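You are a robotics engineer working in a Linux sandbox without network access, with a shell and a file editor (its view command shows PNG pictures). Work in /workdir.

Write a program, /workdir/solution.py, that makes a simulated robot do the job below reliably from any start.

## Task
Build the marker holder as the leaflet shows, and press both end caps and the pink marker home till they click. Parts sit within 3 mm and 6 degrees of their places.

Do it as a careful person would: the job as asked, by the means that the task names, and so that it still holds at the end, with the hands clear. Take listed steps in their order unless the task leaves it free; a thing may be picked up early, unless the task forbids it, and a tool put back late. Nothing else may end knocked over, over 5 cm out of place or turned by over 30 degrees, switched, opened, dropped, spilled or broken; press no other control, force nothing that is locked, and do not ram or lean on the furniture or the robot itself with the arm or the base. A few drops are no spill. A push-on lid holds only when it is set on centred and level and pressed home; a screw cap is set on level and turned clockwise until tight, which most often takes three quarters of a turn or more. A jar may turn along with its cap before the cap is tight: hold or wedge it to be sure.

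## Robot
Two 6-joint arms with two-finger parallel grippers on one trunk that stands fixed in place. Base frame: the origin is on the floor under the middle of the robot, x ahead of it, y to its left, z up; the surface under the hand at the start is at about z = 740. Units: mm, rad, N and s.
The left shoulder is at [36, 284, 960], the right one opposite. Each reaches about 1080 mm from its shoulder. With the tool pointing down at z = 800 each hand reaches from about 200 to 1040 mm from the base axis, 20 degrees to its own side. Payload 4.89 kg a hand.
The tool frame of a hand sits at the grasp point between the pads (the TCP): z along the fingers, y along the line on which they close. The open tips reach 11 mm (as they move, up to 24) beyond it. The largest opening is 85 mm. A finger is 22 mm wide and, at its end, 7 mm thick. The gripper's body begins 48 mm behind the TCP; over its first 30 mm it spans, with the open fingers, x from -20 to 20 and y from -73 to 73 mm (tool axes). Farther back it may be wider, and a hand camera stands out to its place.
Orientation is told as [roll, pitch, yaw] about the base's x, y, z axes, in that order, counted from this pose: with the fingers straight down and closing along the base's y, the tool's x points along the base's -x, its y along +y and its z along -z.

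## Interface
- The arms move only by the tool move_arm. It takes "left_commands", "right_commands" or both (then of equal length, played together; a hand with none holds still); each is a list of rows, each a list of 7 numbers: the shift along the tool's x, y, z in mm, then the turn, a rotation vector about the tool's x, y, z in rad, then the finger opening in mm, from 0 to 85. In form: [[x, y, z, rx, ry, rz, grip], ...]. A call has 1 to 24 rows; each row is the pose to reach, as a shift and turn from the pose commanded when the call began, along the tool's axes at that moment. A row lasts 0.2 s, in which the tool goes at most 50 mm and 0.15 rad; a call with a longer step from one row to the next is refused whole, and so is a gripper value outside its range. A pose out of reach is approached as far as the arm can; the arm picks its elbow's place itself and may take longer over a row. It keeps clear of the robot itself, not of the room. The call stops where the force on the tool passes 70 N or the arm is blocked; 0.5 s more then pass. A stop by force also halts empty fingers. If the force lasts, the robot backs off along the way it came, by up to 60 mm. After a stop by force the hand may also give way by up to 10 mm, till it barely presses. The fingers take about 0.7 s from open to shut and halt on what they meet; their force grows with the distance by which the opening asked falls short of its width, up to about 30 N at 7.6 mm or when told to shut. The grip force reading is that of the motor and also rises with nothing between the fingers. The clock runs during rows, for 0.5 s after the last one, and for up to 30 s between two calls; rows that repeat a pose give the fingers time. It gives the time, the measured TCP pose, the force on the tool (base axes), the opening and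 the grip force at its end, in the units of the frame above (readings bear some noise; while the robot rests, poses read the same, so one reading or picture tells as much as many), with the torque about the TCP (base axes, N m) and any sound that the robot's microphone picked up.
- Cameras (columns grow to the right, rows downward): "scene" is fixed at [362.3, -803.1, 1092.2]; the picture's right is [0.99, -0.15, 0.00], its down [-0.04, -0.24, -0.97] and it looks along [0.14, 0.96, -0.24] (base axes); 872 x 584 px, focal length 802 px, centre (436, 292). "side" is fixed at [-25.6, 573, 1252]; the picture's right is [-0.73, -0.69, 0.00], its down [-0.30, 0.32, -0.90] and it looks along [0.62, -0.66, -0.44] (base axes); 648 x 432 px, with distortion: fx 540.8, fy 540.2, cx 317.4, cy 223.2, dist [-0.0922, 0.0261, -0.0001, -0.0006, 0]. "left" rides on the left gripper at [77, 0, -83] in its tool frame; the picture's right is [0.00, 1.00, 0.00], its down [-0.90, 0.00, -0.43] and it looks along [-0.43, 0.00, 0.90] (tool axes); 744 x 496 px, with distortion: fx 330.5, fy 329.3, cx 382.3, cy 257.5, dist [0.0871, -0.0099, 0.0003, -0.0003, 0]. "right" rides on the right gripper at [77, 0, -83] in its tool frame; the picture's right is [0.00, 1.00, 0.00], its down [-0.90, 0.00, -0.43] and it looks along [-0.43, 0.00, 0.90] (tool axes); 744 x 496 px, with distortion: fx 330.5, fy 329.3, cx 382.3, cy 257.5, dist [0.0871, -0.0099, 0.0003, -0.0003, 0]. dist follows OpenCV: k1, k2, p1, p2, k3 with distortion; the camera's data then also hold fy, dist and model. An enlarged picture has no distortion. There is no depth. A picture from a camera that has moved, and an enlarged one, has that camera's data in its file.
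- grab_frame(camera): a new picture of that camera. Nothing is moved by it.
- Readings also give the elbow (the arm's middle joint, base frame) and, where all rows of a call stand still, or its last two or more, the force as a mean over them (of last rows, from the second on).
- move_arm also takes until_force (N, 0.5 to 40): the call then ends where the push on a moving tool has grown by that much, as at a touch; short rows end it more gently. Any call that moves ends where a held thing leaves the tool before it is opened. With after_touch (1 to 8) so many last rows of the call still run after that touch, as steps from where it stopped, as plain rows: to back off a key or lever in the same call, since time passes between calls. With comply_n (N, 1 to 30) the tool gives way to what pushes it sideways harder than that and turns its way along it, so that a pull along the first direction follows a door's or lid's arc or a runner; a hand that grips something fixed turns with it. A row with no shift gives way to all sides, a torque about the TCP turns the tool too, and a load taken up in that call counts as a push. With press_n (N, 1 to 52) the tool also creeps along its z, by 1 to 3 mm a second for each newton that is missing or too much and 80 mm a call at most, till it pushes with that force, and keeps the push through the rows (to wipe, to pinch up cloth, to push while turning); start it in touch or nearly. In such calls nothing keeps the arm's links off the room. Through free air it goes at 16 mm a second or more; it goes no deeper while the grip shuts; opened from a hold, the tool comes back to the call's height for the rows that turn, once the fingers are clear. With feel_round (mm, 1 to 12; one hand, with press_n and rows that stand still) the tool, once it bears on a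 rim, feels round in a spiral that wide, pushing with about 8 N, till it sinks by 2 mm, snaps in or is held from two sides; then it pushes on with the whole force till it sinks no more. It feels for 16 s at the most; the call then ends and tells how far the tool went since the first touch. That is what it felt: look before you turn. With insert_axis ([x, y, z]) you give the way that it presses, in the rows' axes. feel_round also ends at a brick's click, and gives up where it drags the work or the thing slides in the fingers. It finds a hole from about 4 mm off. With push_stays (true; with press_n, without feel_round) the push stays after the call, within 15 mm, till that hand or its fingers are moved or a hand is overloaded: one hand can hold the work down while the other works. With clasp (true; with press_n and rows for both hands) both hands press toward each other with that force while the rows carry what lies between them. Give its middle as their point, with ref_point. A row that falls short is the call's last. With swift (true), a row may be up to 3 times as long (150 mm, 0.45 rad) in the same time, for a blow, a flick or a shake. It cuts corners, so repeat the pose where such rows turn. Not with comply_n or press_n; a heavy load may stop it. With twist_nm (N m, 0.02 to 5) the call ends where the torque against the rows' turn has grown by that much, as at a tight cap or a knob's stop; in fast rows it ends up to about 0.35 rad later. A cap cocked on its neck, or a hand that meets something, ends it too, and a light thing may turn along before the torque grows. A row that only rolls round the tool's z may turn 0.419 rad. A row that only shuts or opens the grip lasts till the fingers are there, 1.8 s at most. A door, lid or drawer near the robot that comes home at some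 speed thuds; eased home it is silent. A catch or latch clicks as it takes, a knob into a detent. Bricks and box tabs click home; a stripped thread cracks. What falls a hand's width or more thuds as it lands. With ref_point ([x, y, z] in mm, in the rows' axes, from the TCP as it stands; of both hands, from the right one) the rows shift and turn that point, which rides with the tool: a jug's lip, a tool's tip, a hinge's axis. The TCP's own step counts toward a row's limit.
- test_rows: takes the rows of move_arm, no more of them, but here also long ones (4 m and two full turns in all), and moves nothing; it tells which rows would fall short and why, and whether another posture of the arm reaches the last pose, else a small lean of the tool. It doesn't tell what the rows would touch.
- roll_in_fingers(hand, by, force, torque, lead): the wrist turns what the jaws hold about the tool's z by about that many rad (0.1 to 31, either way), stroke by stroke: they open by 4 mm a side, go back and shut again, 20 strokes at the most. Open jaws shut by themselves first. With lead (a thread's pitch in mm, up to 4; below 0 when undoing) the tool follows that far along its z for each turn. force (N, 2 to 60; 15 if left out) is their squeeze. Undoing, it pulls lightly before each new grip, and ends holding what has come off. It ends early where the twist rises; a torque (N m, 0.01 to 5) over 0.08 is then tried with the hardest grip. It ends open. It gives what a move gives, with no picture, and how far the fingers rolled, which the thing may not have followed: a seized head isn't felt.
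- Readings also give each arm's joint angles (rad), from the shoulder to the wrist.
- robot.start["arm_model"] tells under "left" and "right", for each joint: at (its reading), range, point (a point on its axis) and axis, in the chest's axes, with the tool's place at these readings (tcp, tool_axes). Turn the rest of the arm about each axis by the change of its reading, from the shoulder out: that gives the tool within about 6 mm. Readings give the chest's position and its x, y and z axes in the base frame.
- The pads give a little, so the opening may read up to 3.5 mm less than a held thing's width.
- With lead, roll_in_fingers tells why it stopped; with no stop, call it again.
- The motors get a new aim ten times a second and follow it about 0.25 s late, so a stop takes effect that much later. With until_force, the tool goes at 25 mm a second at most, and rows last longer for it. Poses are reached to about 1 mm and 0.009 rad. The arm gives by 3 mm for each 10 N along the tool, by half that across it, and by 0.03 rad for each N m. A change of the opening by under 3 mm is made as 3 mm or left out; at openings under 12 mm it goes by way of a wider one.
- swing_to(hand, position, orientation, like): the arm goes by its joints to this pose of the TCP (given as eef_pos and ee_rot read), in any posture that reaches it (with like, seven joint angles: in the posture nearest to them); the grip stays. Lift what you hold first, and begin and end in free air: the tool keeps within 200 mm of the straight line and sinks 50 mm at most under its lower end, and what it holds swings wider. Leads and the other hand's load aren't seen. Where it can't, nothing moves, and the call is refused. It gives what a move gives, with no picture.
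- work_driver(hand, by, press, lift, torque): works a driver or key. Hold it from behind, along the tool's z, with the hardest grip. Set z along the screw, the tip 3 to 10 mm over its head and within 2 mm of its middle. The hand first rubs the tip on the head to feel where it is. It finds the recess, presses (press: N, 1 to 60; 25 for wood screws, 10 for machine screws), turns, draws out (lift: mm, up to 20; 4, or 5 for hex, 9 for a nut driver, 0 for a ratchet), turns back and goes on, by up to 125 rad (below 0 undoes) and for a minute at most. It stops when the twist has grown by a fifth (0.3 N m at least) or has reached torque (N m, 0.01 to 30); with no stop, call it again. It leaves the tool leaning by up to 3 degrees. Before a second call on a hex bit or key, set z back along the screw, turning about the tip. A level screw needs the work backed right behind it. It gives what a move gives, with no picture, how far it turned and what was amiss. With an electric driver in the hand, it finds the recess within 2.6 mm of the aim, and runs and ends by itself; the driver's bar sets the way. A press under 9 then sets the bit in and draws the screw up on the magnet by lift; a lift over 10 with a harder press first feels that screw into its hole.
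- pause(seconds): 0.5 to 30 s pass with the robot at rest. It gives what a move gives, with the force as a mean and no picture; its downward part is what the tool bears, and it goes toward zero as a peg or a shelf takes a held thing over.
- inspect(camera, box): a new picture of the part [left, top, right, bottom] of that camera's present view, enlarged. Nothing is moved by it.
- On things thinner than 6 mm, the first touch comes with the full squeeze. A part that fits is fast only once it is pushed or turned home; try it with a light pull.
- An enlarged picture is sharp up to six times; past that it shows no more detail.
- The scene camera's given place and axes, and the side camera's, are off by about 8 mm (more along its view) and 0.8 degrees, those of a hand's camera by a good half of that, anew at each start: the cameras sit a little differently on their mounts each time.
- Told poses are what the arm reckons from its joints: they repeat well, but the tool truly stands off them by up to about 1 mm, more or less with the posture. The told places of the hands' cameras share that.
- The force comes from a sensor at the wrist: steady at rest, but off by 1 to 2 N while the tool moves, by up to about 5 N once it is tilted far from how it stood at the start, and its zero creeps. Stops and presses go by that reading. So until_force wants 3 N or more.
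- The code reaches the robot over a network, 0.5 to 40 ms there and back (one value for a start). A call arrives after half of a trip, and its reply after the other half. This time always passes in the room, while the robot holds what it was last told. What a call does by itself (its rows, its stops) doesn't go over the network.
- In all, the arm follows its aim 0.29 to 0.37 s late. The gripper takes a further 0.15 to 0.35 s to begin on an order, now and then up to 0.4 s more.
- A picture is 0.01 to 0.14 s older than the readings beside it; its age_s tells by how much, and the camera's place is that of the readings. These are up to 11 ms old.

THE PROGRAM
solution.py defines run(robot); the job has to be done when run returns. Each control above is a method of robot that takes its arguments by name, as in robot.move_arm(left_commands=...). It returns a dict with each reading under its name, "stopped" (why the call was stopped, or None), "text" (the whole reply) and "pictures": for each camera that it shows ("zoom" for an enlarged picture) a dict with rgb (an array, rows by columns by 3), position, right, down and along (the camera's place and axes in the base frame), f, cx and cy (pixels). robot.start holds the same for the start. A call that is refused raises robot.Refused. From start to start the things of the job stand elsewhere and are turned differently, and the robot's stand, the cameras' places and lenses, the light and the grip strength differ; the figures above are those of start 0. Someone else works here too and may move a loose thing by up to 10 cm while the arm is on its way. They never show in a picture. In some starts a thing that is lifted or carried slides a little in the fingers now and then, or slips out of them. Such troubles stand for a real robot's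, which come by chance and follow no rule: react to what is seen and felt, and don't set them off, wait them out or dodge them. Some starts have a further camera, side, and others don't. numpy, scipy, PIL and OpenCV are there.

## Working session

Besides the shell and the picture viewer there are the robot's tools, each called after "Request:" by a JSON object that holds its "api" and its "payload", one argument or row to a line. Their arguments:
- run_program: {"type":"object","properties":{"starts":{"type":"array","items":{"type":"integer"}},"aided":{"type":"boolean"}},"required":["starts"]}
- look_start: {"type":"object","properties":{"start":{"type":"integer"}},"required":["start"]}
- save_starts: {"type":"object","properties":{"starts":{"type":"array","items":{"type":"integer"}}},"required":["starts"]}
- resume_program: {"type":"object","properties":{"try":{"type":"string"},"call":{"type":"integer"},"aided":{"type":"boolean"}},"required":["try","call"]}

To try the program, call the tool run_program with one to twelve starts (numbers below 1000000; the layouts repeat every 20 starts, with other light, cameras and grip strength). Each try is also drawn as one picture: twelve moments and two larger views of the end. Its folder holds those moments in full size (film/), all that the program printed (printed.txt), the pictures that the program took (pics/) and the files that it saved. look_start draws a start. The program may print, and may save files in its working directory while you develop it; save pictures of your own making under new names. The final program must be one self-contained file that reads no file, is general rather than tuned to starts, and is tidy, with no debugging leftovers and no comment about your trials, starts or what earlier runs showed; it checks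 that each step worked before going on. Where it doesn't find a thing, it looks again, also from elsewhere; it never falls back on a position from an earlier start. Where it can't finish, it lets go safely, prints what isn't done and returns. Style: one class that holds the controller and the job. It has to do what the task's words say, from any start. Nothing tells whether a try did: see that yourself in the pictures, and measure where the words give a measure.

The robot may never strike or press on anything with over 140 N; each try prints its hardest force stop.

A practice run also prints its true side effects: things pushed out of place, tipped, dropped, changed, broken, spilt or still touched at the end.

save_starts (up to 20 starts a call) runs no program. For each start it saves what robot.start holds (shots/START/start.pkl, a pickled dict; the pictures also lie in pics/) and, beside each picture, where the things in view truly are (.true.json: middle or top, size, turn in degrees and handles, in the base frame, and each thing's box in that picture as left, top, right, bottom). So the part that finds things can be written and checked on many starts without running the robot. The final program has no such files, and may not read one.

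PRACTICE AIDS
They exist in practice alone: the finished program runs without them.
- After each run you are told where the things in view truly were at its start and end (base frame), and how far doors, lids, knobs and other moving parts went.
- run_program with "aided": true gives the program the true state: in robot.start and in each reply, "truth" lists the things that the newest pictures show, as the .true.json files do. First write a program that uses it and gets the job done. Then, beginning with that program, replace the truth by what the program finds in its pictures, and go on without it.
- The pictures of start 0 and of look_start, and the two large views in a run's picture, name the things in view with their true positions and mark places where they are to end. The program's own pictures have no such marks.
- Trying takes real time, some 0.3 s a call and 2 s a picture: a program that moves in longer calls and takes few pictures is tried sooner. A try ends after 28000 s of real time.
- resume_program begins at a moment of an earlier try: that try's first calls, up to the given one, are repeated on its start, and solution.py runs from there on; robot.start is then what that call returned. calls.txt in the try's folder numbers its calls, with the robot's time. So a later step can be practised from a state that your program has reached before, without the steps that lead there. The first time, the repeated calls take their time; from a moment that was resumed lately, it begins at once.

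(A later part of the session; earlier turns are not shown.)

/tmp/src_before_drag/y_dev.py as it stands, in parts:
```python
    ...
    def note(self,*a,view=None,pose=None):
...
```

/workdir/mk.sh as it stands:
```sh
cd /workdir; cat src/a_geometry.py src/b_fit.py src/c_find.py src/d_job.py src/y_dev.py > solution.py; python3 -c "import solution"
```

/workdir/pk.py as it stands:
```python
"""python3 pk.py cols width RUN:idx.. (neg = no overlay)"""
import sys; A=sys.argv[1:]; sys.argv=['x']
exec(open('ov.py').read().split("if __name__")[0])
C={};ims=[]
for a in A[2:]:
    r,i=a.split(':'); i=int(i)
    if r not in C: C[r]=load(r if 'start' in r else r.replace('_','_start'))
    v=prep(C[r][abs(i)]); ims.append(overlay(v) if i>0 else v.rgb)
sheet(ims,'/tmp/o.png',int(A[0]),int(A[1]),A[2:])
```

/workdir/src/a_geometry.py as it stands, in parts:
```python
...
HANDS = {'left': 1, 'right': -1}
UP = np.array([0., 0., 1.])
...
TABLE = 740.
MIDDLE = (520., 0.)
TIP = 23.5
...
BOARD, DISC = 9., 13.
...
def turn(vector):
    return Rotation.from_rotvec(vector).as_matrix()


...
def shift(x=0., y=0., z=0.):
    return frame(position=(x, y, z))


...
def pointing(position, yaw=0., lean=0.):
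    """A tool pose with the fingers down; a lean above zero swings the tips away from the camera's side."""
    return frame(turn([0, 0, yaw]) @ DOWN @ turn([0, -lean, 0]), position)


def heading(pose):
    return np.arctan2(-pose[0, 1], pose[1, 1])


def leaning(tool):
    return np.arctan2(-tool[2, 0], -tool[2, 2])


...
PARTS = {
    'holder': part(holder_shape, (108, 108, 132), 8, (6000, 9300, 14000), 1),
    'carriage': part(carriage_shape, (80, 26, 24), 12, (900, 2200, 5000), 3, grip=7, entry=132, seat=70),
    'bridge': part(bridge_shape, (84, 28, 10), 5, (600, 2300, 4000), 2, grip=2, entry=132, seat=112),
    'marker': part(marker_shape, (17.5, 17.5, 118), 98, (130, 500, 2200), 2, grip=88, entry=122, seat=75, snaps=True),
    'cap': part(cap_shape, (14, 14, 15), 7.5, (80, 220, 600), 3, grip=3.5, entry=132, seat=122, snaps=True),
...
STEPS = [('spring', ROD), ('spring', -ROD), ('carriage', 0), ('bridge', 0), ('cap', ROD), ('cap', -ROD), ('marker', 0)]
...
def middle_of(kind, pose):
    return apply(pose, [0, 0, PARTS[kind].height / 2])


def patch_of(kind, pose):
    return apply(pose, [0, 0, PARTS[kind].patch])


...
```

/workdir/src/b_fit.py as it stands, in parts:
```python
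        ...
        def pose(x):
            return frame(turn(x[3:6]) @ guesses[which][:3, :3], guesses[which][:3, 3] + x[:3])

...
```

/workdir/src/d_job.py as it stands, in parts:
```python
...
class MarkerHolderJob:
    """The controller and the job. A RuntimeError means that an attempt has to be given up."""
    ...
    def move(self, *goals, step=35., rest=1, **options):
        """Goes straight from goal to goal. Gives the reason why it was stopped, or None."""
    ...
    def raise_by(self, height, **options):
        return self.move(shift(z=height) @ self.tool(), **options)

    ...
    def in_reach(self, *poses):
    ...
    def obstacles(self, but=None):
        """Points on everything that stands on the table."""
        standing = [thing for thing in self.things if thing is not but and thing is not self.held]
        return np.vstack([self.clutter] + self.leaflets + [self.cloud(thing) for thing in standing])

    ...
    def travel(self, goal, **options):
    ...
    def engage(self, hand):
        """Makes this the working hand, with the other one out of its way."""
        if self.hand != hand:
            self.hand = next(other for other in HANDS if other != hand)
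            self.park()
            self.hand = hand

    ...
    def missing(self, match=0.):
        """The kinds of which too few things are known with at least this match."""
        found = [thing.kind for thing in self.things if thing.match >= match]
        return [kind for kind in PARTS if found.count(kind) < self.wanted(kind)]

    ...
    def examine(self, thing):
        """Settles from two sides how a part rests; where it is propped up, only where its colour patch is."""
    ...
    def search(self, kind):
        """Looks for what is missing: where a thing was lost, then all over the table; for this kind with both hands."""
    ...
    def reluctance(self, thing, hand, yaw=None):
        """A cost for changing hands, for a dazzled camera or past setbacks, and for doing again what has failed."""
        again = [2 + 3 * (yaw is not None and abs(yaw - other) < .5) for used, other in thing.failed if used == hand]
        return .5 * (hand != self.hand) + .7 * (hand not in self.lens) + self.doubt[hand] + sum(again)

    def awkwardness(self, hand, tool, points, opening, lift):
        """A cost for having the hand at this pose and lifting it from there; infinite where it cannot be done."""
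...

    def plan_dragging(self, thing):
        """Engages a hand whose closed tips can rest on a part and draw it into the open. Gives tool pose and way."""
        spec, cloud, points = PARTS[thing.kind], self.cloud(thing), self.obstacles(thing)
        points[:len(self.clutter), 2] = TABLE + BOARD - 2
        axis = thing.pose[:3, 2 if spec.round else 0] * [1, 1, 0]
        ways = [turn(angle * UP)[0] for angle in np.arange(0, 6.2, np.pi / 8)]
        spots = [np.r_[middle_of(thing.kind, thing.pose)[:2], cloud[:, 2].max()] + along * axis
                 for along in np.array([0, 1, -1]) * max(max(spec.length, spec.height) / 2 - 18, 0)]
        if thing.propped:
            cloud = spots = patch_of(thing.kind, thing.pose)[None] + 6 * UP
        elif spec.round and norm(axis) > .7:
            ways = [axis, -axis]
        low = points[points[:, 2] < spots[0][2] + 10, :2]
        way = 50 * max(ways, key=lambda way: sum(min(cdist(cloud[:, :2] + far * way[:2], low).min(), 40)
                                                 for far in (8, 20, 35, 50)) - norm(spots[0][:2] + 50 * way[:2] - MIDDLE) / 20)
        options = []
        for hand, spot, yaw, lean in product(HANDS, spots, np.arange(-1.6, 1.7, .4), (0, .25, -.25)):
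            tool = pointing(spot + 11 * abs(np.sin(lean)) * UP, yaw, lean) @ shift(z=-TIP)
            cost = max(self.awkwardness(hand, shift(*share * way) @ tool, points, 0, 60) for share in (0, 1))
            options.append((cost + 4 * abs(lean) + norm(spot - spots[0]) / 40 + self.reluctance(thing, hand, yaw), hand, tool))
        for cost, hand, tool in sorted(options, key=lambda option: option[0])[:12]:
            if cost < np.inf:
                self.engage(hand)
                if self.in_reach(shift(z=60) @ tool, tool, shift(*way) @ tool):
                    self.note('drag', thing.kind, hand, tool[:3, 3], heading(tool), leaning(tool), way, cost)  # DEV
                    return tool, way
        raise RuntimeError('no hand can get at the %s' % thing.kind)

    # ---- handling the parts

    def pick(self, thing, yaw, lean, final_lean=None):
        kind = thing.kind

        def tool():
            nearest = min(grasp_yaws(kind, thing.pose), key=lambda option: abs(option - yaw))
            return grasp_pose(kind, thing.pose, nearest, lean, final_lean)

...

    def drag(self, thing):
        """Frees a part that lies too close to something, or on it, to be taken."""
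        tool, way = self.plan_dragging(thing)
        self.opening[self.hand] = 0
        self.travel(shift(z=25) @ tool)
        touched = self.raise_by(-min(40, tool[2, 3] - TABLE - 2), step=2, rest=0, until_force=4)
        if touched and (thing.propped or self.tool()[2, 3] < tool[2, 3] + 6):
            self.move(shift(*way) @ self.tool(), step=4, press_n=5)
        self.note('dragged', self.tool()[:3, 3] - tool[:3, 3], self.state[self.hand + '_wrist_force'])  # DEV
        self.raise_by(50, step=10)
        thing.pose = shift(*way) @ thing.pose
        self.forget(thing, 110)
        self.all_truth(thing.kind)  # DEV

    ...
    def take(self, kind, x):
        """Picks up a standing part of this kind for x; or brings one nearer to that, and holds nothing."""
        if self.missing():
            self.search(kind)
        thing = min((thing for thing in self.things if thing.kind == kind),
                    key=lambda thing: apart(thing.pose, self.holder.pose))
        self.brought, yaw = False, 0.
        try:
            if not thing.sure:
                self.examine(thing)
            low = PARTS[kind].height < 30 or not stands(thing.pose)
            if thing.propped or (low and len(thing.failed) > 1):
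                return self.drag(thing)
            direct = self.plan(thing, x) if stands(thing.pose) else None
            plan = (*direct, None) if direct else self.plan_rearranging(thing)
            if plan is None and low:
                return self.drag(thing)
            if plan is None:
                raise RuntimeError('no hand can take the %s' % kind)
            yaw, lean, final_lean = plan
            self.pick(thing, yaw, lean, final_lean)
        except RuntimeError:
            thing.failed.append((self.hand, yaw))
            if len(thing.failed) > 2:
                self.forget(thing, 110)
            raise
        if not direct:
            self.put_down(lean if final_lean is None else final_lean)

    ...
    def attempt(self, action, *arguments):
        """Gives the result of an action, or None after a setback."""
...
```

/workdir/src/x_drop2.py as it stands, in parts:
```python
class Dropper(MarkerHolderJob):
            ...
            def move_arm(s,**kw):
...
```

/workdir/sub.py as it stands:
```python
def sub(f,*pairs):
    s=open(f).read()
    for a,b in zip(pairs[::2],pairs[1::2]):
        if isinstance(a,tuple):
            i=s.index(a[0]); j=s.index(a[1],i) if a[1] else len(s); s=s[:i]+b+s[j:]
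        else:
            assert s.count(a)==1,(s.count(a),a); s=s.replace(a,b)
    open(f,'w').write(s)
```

View /workdir/runs/029_start210/film.png

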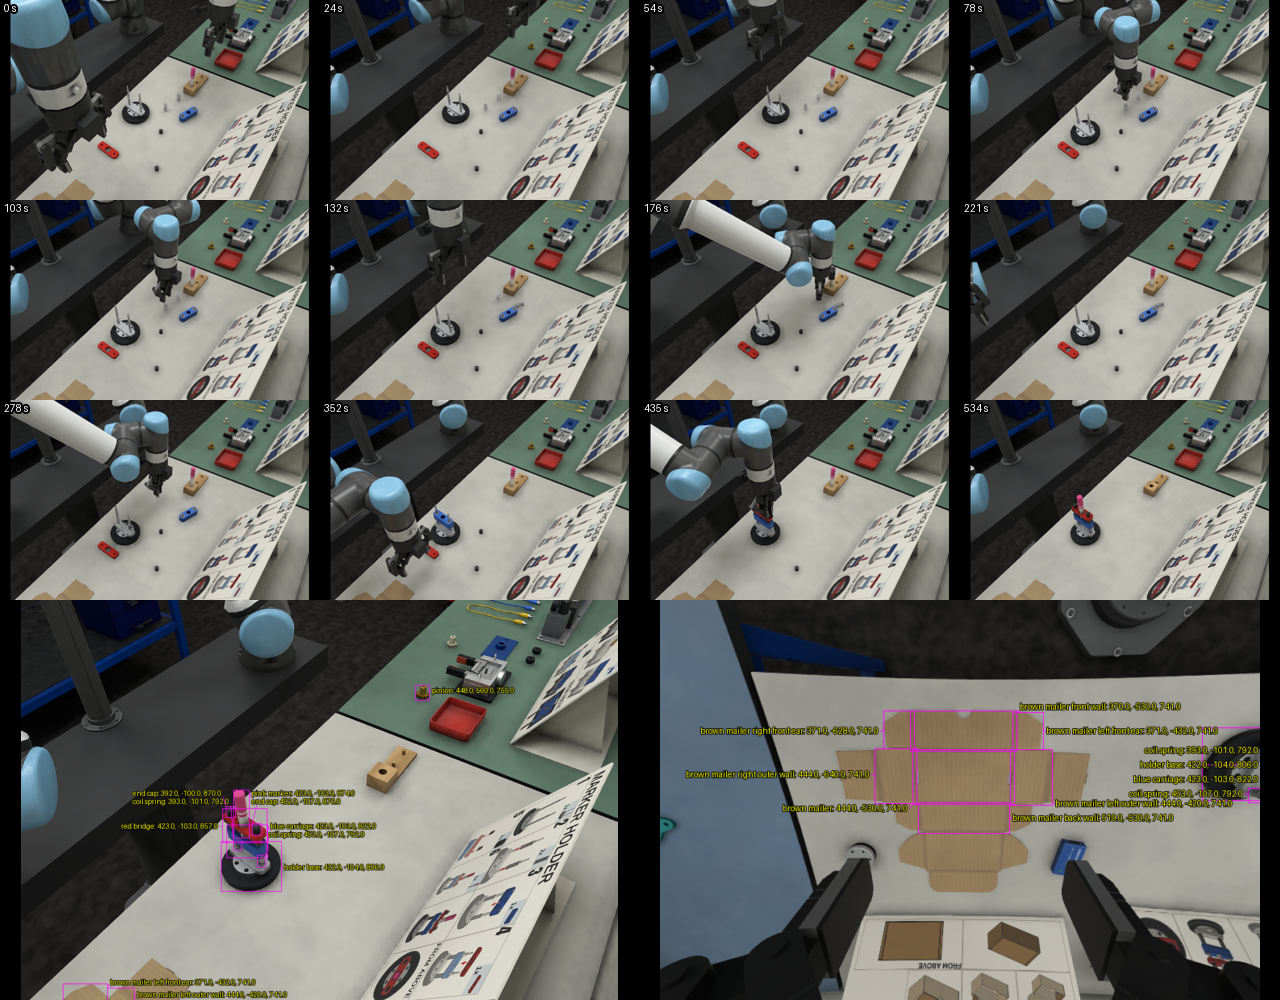

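```bash
cd /workdir && grep -n "stopped" runs/029_start210/log.txt | sed 's/; the.*\[/ [/' | cut -c1-150; awk '$1>=410 && $1<=445' runs/029_start210/log.txt | grep -v -E "rejected|first|stopped" | cut -c1-150; grep -n -i "force\|stop" runs/029_start210/calls.txt runs/029_start210/printed.txt | head
```

```text
37:75  stopped stopped in row 5 (left hand): the held thing left the tool [482.71 71. 826.06] 
60:122  stopped stopped in row 4 (left hand): the held thing left the tool [479.34 -91.05 1048.29] 
87:191  stopped stopped in row 18 (right hand): the force on the tool changed by as much as was asked [453.49 -106.44 896.83] 
102:248  stopped stopped in row 10 (left hand): the force on the tool changed by as much as was asked [421.48 80. 781.5] 
131:343  stopped stopped in row 23 (right hand): the force on the tool changed by as much as was asked [422.57 -103.01 840.09] 
139:362  stopped stopped in row 15 (right hand): the force on the tool changed by as much as was asked [419.63 -193.86 773.33] 
140:364  stopped stopped in row 5 (right hand): the force on the tool passed its limit at 70 N (the reading [419.33 -205.66 773.23] 
156:398  stopped stopped in row 19 (right hand): the force on the tool changed by as much as was asked [431.34 -103.72 879.07] 
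172:431  stopped stopped in row 6 (right hand): the force on the tool changed by as much as was asked [452.6 -105.94 898.46] 
174:435  stopped stopped in row 12 (right hand): the force on the tool changed by as much as was asked [452. -106.24 889.96] 
191:472  stopped stopped in row 12 (right hand): the force on the tool changed by as much as was asked [393.74 -99.66 890.64] 
208:519  stopped stopped in row 12 (right hand): the force on the tool changed by as much as was asked [422.88 -103.25 928.23] 
410 recognise cap [528.52 -29.35 740.1] up 1.0 [0.8 0.27 0.7] dark True  #129
410 patch None  #130
410 plan cap right 0 0.0 0.0 0.0 
412 measure cap [528.61 -29.23 740.12] [0.09 0.12 0.02] 0.93 #131
415 measure cap [528.69 -29.21 740.16] [0.08 0.02 0.05] 0.74 #132
418 measure cap [528.49 -29.36 740.16] [-0.2 -0.15 0.] 0.74 #133
422 in hand cap [-0. -0.14 -0.41] [-0.01 0.01 -0.] [0.84] 14.0  #134
426 in hand cap [-0. -0.05 -0.02] [0.01 0.01 -0.] [0.84] 14.0  #135
426 measure holder [422.76 -103.26 739.87] [-0.21 0.05 -0.] 0.95 #136
428 in hand cap [-0. -0. 0.02] [0.01 0. -0.] [0.89] 14.0  #137
430 lined up [0.56 0.57 -0.22] 423.83 
431 lower None 131.48 [-2.1, -0.7, 1.0] 
435 lower 0 122.98 [-1.6, -0.7, -0.8] 
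438 press heard: snap 13.9 
445 measure holder [422.97 -103.22 739.87] [0.22 0.04 0.] 0.76 #138
445 sits cap [0.03 -0.21 0.18] [0.89] #139
```

```bash
cd /workdir && sed -n 132,160p runs/029_start210/log.txt | sed 's/stopped stopped//' | cut -c1-230; grep -h "lower None" runs/029*/log.txt | awk '{print $4}' | tr '\n' ' '
```

```text
343 lower None 70.15 [-0.6, -0.9, 0.6] 
348 measure holder [422.91 -103.28 739.95] [0.24 0.07 0.04] 0.76 #109
348 sits carriage [0.03 0.18 0.26] [0.97] #110
352 first bridge #111
354 recognise bridge [419.52 -193.76 740.] up 1.0 [0.97 0.2] dark True  #112
354 patch [415.03 -193.12 750.2]  #113
354 drag bridge right [419.52 -193.76 773.5] 0.8 -0.0 [0. -50. 0.] 0.24 
362   in row 15 (right hand): the force on the tool changed by as much as was asked; the [419.63 -193.86 773.33] 
364   in row 5 (right hand): the force on the tool passed its limit at 70 N (the reading [419.33 -205.66 773.23] 
364 dragged [-0.19 -11.89 -0.26] [-0.4, -0.9, 1.9] 
370 scan ['bridge'] [417.8 -244.32 1049.52] #114
370 recognise bridge [420.28 -196.34 740.02] up 1.0 [0.83 0.36] dark True  #115
373 first bridge #116
375 recognise bridge [420. -196.2 739.96] up 1.0 [0.96 0.16] dark True  #117
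375 patch [415.45 -195.8 749.91]  #118
375 plan bridge right -0.36 -0.05 -0.11 8.3 
379 measure bridge [420.16 -196.35 740.01] [0.16 -0.15 0.06] 0.98 #119
381 measure bridge [420.37 -196.32 740.12] [0.21 0.03 0.1] 0.97 #120
384 measure bridge [420.44 -196.4 740.17] [0.07 -0.08 0.05] 0.97 #121
386 in hand bridge [-0.08 -0.13 0.05] [-0.04 1.63 0.46] [0.92] 28.0  #122
390 in hand bridge [-0.06 -0. 0.09] [-0.07 0.01 0.37] [0.89] 28.0  #123
390 measure holder [422.62 -103.44 739.95] [-0.29 -0.16 -0.] 0.68 #124
393 in hand bridge [0.04 -0.02 -0.05] [0.06 1.1 -0.28] [0.89] 28.0  #125
394 lined up [0.59 0.47 -0.3] 482.34 
398   in row 19 (right hand): the force on the tool changed by as much as was asked; the [431.34 -103.72 879.07] 
398 lower None 112.11 [0.1, 0.8, 1.6] 
404 measure holder [422.97 -103.31 739.87] [0.35 0.13 -0.08] 0.63 #126
404 sits bridge [0.06 0.2 0.16] [1.] #127
408 first cap #128
45.73 46.4 69.93 112.28 122.52 122.33 76.4 45.56 45.92 70.74 112.35 123.1 123.55 76.4 46.16 45.72 69.89 111.86 123.93 122.6 76.75 46.11 45.92 70.05 111.93 123.68 123.76 76.34 113.65 46.05 70.15 112.11 131.48 123.98 76.7 46.15 45.88 70.27 112.97 123.51 123.59 76.61 
```

```bash
cd /workdir && awk '$2>=353 && $2<=367' runs/029_start210/calls.txt | grep -v test_rows | tr '\n' ';'; python3 pk.py 2 600 029_210:-113 029_210:-118
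```

```text
364 353.9 s move_arm;365 353.9 s inspect;366 354.1 s inspect;369 358.6 s move_arm;370 362.2 s move_arm;371 363.7 s move_arm;372 365.5 s move_arm;
```

View /tmp/o.png

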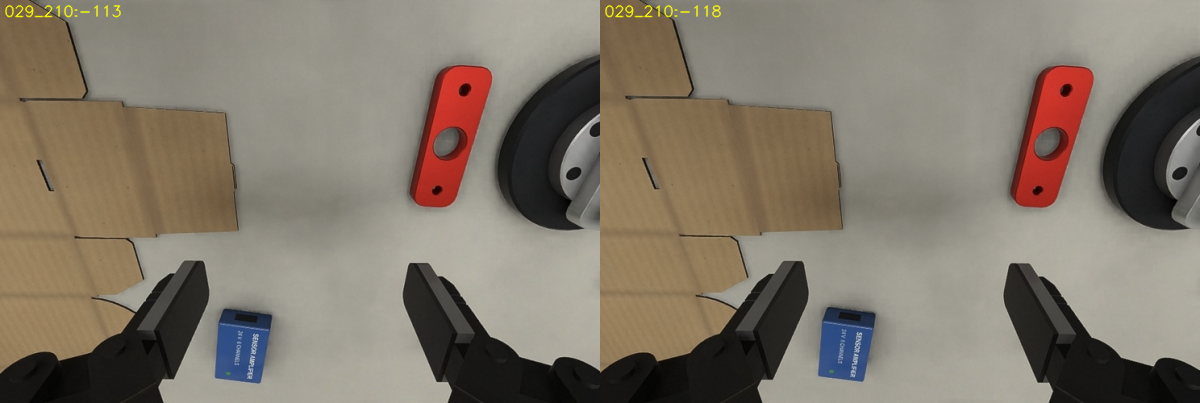

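```bash
cd /workdir && cp solution.py /tmp/keep.py; cat > solution.py <<'E'
import numpy as np
from scipy.spatial.transform import Rotation as R
def run(robot):
    s=robot.start; print('START', s['right_eef_pos'], s['right_wrist_force'], s['right_gripper_width'])
    M=R.from_euler('xyz',s['right_ee_rot']).as_matrix()@np.diag([-1.,1,-1])
    d=M.T@np.array([0,-4.,0])
    r=robot.move_arm(right_commands=[[*(d*k),0,0,0,0] for k in range(1,14)],press_n=5)
    print(r['stopped'], r['right_eef_pos'], r['right_wrist_force'])
    r=robot.grab_frame(camera='scene'); print([(t['name'],t['centre'],t['tilt']) for t in r.get('truth',[]) if 'bridge' in t['name']])
E
```

```text
(no output)
```

Request:
{"api": "resume_program", "payload": {
  "try": "029_start210",
  "call": 370,
  "aided": true
}}

```text
start 210: the program ran to its end; ended at 365 s after 2 calls; force stops 0; side effects: none; picture: runs/030_start210/film.png
truly, at the start (base frame, mm): holder base middle [395.0, -7.0, 806.0], turned -5.0 degrees; coil spring middle [497.0, 147.0, 758.0], turned 104.0 degrees; coil spring middle [482.0, 72.0, 758.0], turned 89.0 degrees; blue carriage middle [573.0, 94.0, 752.0], turned -111.0 degrees; red bridge middle [419.0, -194.0, 745.0], turned 177.0 degrees; end cap middle [528.0, -30.0, 747.0], turned 59.0 degrees; end cap middle [598.0, -161.0, 747.0], turned 65.0 degrees; pink marker middle [515.0, 220.0, 808.0], turned -90.0 degrees; peg board middle [515.0, 269.0, 757.0], turned -90.0 degrees; sensor amplifier middle [598.0, -335.0, 748.0], turned -10.0 degrees; brown mailer left lid wing middle [593.0, -436.0, 741.0], turned to 0.0 degrees (shut 90.0, open 0.0); brown mailer left back ear middle [517.0, -432.0, 741.0], turned to 0.0 degrees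 (shut 90.0, open 0.0); holder leaflet middle [819.0, -21.0, 873.0], turned -93.0 degrees; brown mailer left inner wall middle [444.0, -358.0, 741.0], turned to -0.0 degrees (shut 90.0, open 0.0); brown mailer left wall top middle [444.0, -389.0, 741.0], turned to -0.0 degrees (shut 90.0, open 0.0); brown mailer left outer wall middle [444.0, -420.0, 741.0], turned to -0.0 degrees (shut 90.0, open 0.0)
truly, at the end (base frame, mm): holder base middle [422.0, -104.0, 806.0], turned -6.0 degrees; coil spring middle [452.0, -107.0, 792.0], turned 76.0 degrees; coil spring middle [393.0, -101.0, 792.0], turned -34.0 degrees; blue carriage middle [422.0, -103.0, 822.0], turned 174.0 degrees; red bridge middle [420.0, -202.0, 745.0], turned 177.0 degrees; end cap middle [528.0, -30.0, 747.0], turned 59.0 degrees; end cap middle [598.0, -161.0, 747.0], turned 65.0 degrees; pink marker middle [515.0, 220.0, 808.0], turned -90.0 degrees; brown mailer left inner wall middle [444.0, -358.0, 741.0], turned to -0.0 degrees (shut 90.0, open 0.0); brown mailer left wall top middle [444.0, -389.0, 741.0], turned to -0.0 degrees (shut 90.0, open 0.0); brown mailer left outer wall middle [444.0, -420.0, 741.0], turned to -0.0 degrees (shut 90.0, open 0.0); brown mailer left front ear middle [371.0, -432.0, 741.0], turned to -0.0 degrees (shut 90.0, open 0.0); sensor amplifier middle [598.0, -335.0, 748.0], turned -10.0 degrees; brown mailer left back ear middle [517.0, -432.0, 741.0], turned to 0.0 degrees (shut 90.0, open 0.0); brown mailer left lid wing middle [593.0, -436.0, 741.0], turned to 0.0 degrees (shut 90.0, open 0.0); brown mailer middle [444.0, -530.0, 741.0], turned -90.0 degrees
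truly, parts that move: brown mailer left lid wing turns from 90 (shut) to 0 (open) degrees: 0 at the start, 0 to 0 on the way, 0 at the end; brown mailer left back ear turns from 90 (shut) to 0 (open) degrees: 0 at the start, 0 to 0 on the way, 0 at the end; brown mailer left inner wall turns from 90 (shut) to 0 (open) degrees: -0 at the start, -0 to -0 on the way, -0 at the end; brown mailer left wall top turns from 90 (shut) to 0 (open) degrees: -0 at the start, -0 to -0 on the way, -0 at the end; brown mailer left outer wall turns from 90 (shut) to 0 (open) degrees: -0 at the start, -0 to -0 on the way, -0 at the end; brown mailer front wall turns from 90 (shut) to 0 (open) degrees: 0 at the start, 0 to 0 on the way, 0 at the end; brown mailer left front ear turns from 90 (shut) to 0 (open) degrees: -0 at the start, -0 to -0 on the way, -0 at the end; brown mailer right front ear turns from 90 (shut) to 0 (open) degrees: -0 at the start, -0 to -0 on the way, -0 at the end
START [418.9, -194.5, 774.0] [0.0, 0.0, 0.8] 0.0
None [418.7, -246.1, 768.3] [-0.2, -0.1, -0.1]
[('red bridge', [420.0, -202.0, 745.0], 0)]
```

```bash
cd /workdir && python3 - <<'E'
from sub import sub
sub('src/d_job.py',("    def plan_dragging(self, thing):","    # ---- handling the parts"),'''    def freeing_moves(self, thing, points):
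        """Ways to shift a part into the open: cost, fingertips' place, way, the hand's yaws, and whether from behind."""
        spec, cloud, middle = PARTS[thing.kind], self.cloud(thing), middle_of(thing.kind, thing.pose)
        axis = thing.pose[:3, 2 if spec.round else 0] * [1, 1, 0]
        ways = pushes = [turn(angle * UP)[0] for angle in np.arange(0, 6.2, np.pi / 8)]
        spots = [np.r_[middle[:2], cloud[:, 2].max()] + along * axis
                 for along in np.array([0, 1, -1]) * max(max(spec.length, spec.height) / 2 - 18, 0)]
        if thing.propped:
            cloud, pushes = patch_of(thing.kind, thing.pose)[None] + 6 * UP, []
            spots = cloud
        elif not spec.round:
            pushes = [axis, -axis, np.cross(UP, axis), np.cross(axis, UP)]
        elif norm(axis) > .7:
            ways = pushes = [axis, -axis]
        low = points[points[:, 2] < spots[0][2] + 10, :2]

        def crowding(way):
            room = sum(min(cdist(cloud[:, :2] + far * way[:2], low).min(), 40) for far in (8, 20, 35, 50))
            return norm(spots[0][:2] + 50 * way[:2] - MIDDLE) / 400 - room / 20

        best = min(ways, key=crowding)
        for spot in spots:
            yield 5 + norm(spot - spots[0]) / 40, spot, 50 * best, np.arange(-1.6, 1.7, .4), False
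        for way in pushes:
            behind = np.r_[middle[:2], cloud[:, 2].min() + 2] + way * (((cloud - middle) @ way).min() - 15)
            yaws = np.arctan2(way[1], way[0]) % (np.pi / 2) + np.pi / 2 * np.arange(-2, 2)
            yield crowding(way) - crowding(best), behind, 58 * way, yaws[np.abs(yaws) < 2.3], True

    def plan_freeing(self, thing):
        """Engages the hand that best shifts a part with its closed tips. Gives tool pose, way and whether from behind."""
        points, options = self.obstacles(thing), []
        points[:len(self.clutter), 2] = TABLE + BOARD - 2
        for cost, spot, way, yaws, behind in self.freeing_moves(thing, points):
            for hand, yaw, lean in product(HANDS, yaws, (0, .25, -.25)):
                tool = pointing(spot + 11 * abs(np.sin(lean)) * UP, yaw, lean) @ shift(z=-TIP)
                worst = max(self.awkwardness(hand, shift(*share * way) @ tool, points, 0, 60) for share in (0, .5, 1))
                options.append((cost + worst + 4 * abs(lean) + self.reluctance(thing, hand, yaw), hand, tool, way, behind))
        for cost, hand, tool, way, behind in sorted(options, key=lambda option: option[0])[:12]:
            if cost < np.inf:
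                self.engage(hand)
                if self.in_reach(shift(z=60) @ tool, tool, shift(*way) @ tool):
                    self.note('drag', thing.kind, hand, tool[:3, 3], heading(tool), leaning(tool), way, cost, behind)  # DEV
                    return tool, way, behind
        raise RuntimeError('no hand can get at the %s' % thing.kind)

''',
("    def drag(self, thing):","        self.note('dragged'"),'''    def free(self, thing):
        """Pushes or draws a part into the open that lies too close to something, or on it, to be taken."""
        tool, way, behind = self.plan_freeing(thing)
        self.opening[self.hand] = 0
        self.travel(shift(z=35) @ tool)
        if behind:
            self.move(tool, shift(*way) @ tool, step=4, until_force=8)
        elif self.raise_by(-min(50, tool[2, 3] - TABLE + 8), step=2.5, rest=0, until_force=4):
            if thing.propped or self.tool()[2, 3] < tool[2, 3] + 6:
                self.move(shift(*way) @ self.tool(), step=3, press_n=5, until_force=20)
''')
s=open('src/d_job.py').read().replace('self.drag(thing)','self.free(thing)'); open('src/d_job.py','w').write(s)
open('src/x_resume.py','w').write('''

def run(robot):
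    class R:
        Refused=robot.Refused
        def __getattr__(s,n): return getattr(robot,n)
    r=R(); r.start=dict(robot.pause(seconds=.5)); r.start['pictures']={h:robot.grab_frame(camera=h)['pictures'][h] for h in HANDS}
    job=MarkerHolderJob(r); job.done=STEPS[:DONE]; job.disturbed=True
    job.attempt(job.survey); job.search('bridge')
    for kind,n in (('bridge',3),('cap',2)):
        for k in range(n):
            if job.missing(): job.search(kind)
            t=next(t for t in job.things if t.kind==kind)
            if not t.sure: job.examine(t)
            if k==2: 
                t.propped=True; job.attempt(job.free,t)
            else: job.attempt(job.free,t)
    job.note('END',0)
DONE=3
''')
E
sh mk.sh; cat src/x_resume.py >> solution.py; python3 -c "import solution"
```

```text
(no output)
```

Request:
{"api": "resume_program", "payload": {
  "try": "029_start210",
  "call": 366,
  "aided": true
}}

```text
start 210: the program ran to its end; ended at 542 s after 205 calls; force stops 0; side effects: none; picture: runs/031_start210/film.png
truly, at the start (base frame, mm): holder base middle [395.0, -7.0, 806.0], turned -5.0 degrees; coil spring middle [497.0, 147.0, 758.0], turned 104.0 degrees; coil spring middle [482.0, 72.0, 758.0], turned 89.0 degrees; blue carriage middle [573.0, 94.0, 752.0], turned -111.0 degrees; red bridge middle [419.0, -194.0, 745.0], turned 177.0 degrees; end cap middle [528.0, -30.0, 747.0], turned 59.0 degrees; end cap middle [598.0, -161.0, 747.0], turned 65.0 degrees; pink marker middle [515.0, 220.0, 808.0], turned -90.0 degrees; peg board middle [515.0, 269.0, 757.0], turned -90.0 degrees; sensor amplifier middle [598.0, -335.0, 748.0], turned -10.0 degrees; brown mailer left lid wing middle [593.0, -436.0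, 741.0], turned to 0.0 degrees (shut 90.0, open 0.0); brown mailer left back ear middle [517.0, -432.0, 741.0], turned to 0.0 degrees (shut 90.0, open 0.0); holder leaflet middle [819.0, -21.0, 873.0], turned -93.0 degrees; brown mailer left inner wall middle [444.0, -358.0, 741.0], turned to -0.0 degrees (shut 90.0, open 0.0); brown mailer left wall top middle [444.0, -389.0, 741.0], turned to -0.0 degrees (shut 90.0, open 0.0); brown mailer left outer wall middle [444.0, -420.0, 741.0], turned to -0.0 degrees (shut 90.0, open 0.0)
truly, at the end (base frame, mm): holder base middle [422.0, -104.0, 806.0], turned -6.0 degrees; coil spring middle [452.0, -107.0, 792.0], turned 76.0 degrees; coil spring middle [393.0, -101.0, 792.0], turned -34.0 degrees; blue carriage middle [422.0, -103.0, 822.0], turned 174.0 degrees; red bridge middle [326.0, -188.0, 745.0], turned 178.0 degrees; end cap middle [527.0, 26.0, 747.0], turned 58.0 degrees; end cap middle [598.0, -105.0, 747.0], turned 57.0 degrees; pink marker middle [515.0, 220.0, 808.0], turned -90.0 degrees; peg board middle [515.0, 269.0, 757.0], turned -90.0 degrees; holder leaflet middle [819.0, -21.0, 873.0], turned -93.0 degrees; brown mailer front wall middle [370.0, -530.0, 741.0], turned to 0.0 degrees (shut 90.0, open 0.0); brown mailer middle [444.0, -530.0, 741.0], turned -90.0 degrees; brown mailer left front ear middle [371.0, -432.0, 741.0], turned to -0.0 degrees (shut 90.0, open 0.0); sensor amplifier middle [598.0, -335.0, 748.0], turned -10.0 degrees; brown mailer right front ear middle [371.0, -628.0, 741.0], turned to -0.0 degrees (shut 90.0, open 0.0); brown mailer left outer wall middle [444.0, -420.0, 741.0], turned to -0.0 degrees (shut 90.0, open 0.0)
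truly, parts that move: brown mailer left lid wing turns from 90 (shut) to 0 (open) degrees: 0 at the start, 0 to 0 on the way, 0 at the end; brown mailer left back ear turns from 90 (shut) to 0 (open) degrees: 0 at the start, 0 to 0 on the way, 0 at the end; brown mailer left inner wall turns from 90 (shut) to 0 (open) degrees: -0 at the start, -0 to -0 on the way, -0 at the end; brown mailer left wall top turns from 90 (shut) to 0 (open) degrees: -0 at the start, -0 to -0 on the way, -0 at the end; brown mailer left outer wall turns from 90 (shut) to 0 (open) degrees: -0 at the start, -0 to -0 on the way, -0 at the end; brown mailer front wall turns from 90 (shut) to 0 (open) degrees: 0 at the start, 0 to 0 on the way, 0 at the end; brown mailer left front ear turns from 90 (shut) to 0 (open) degrees: -0 at the start, -0 to -0 on the way, -0 at the end; brown mailer right front ear turns from 90 (shut) to 0 (open) degrees: -0 at the start, -0 to -0 on the way, -0 at the end
```

```bash
cd /workdir && grep -n "drag\|FAIL\|Refused" runs/031_start210/log.txt | head -20; ls runs | tail -5; cat mk.sh; wc -l src/*.py
```

```text
34:431 drag bridge left [476.72 -198.35 766.01] 1.52 -0.0 [-57.93 2.94 0.] 3.32 True 
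35:444 dragged [-57.85 3.12 0.3] [0.4, 0.1, 0.6] 
42:458 drag bridge left [422.32 -195.54 766.] 1.53 -0.0 [-57.95 2.33 0.] 3.68 True 
43:471 dragged [-57.95 1.57 -0.] [0.0, 0.5, 0.2] 
50:485 drag bridge left [310.45 -191.37 774.46] 0.4 -0.0 [46.19 19.13 0.] 6.02 False 
52:496 dragged [46.28 19.25 -0.4] [-2.7, -0.4, 4.2] 
59:508 drag cap left [598.82 -183.93 765.99] 0.0 -0.0 [-0. 58. 0.] 0.02 True 
60:518 dragged [-0.08 57.84 0.24] [0.4, -0.2, 0.6] 
68:529 drag cap left [528.85 -52.95 765.99] 0.0 -0.0 [-0. 58. 0.] 0.01 True 
69:540 dragged [0.29 57.92 -0.02] [-0.2, 0.1, 0.4] 
029_start209
029_start210
029_start211
030_start210
031_start210
cd /workdir; cat src/a_geometry.py src/b_fit.py src/c_find.py src/d_job.py src/y_dev.py > solution.py; python3 -c "import solution"
  331 src/a_geometry.py
  162 src/b_fit.py
  145 src/c_find.py
  912 src/d_job.py
   37 src/x_drop.py
   48 src/x_drop2.py
   27 src/x_exp.py
   13 src/x_nopress.py
   19 src/x_resume.py
   35 src/y_dev.py
   35 src/z_aided.py
 1764 total
```

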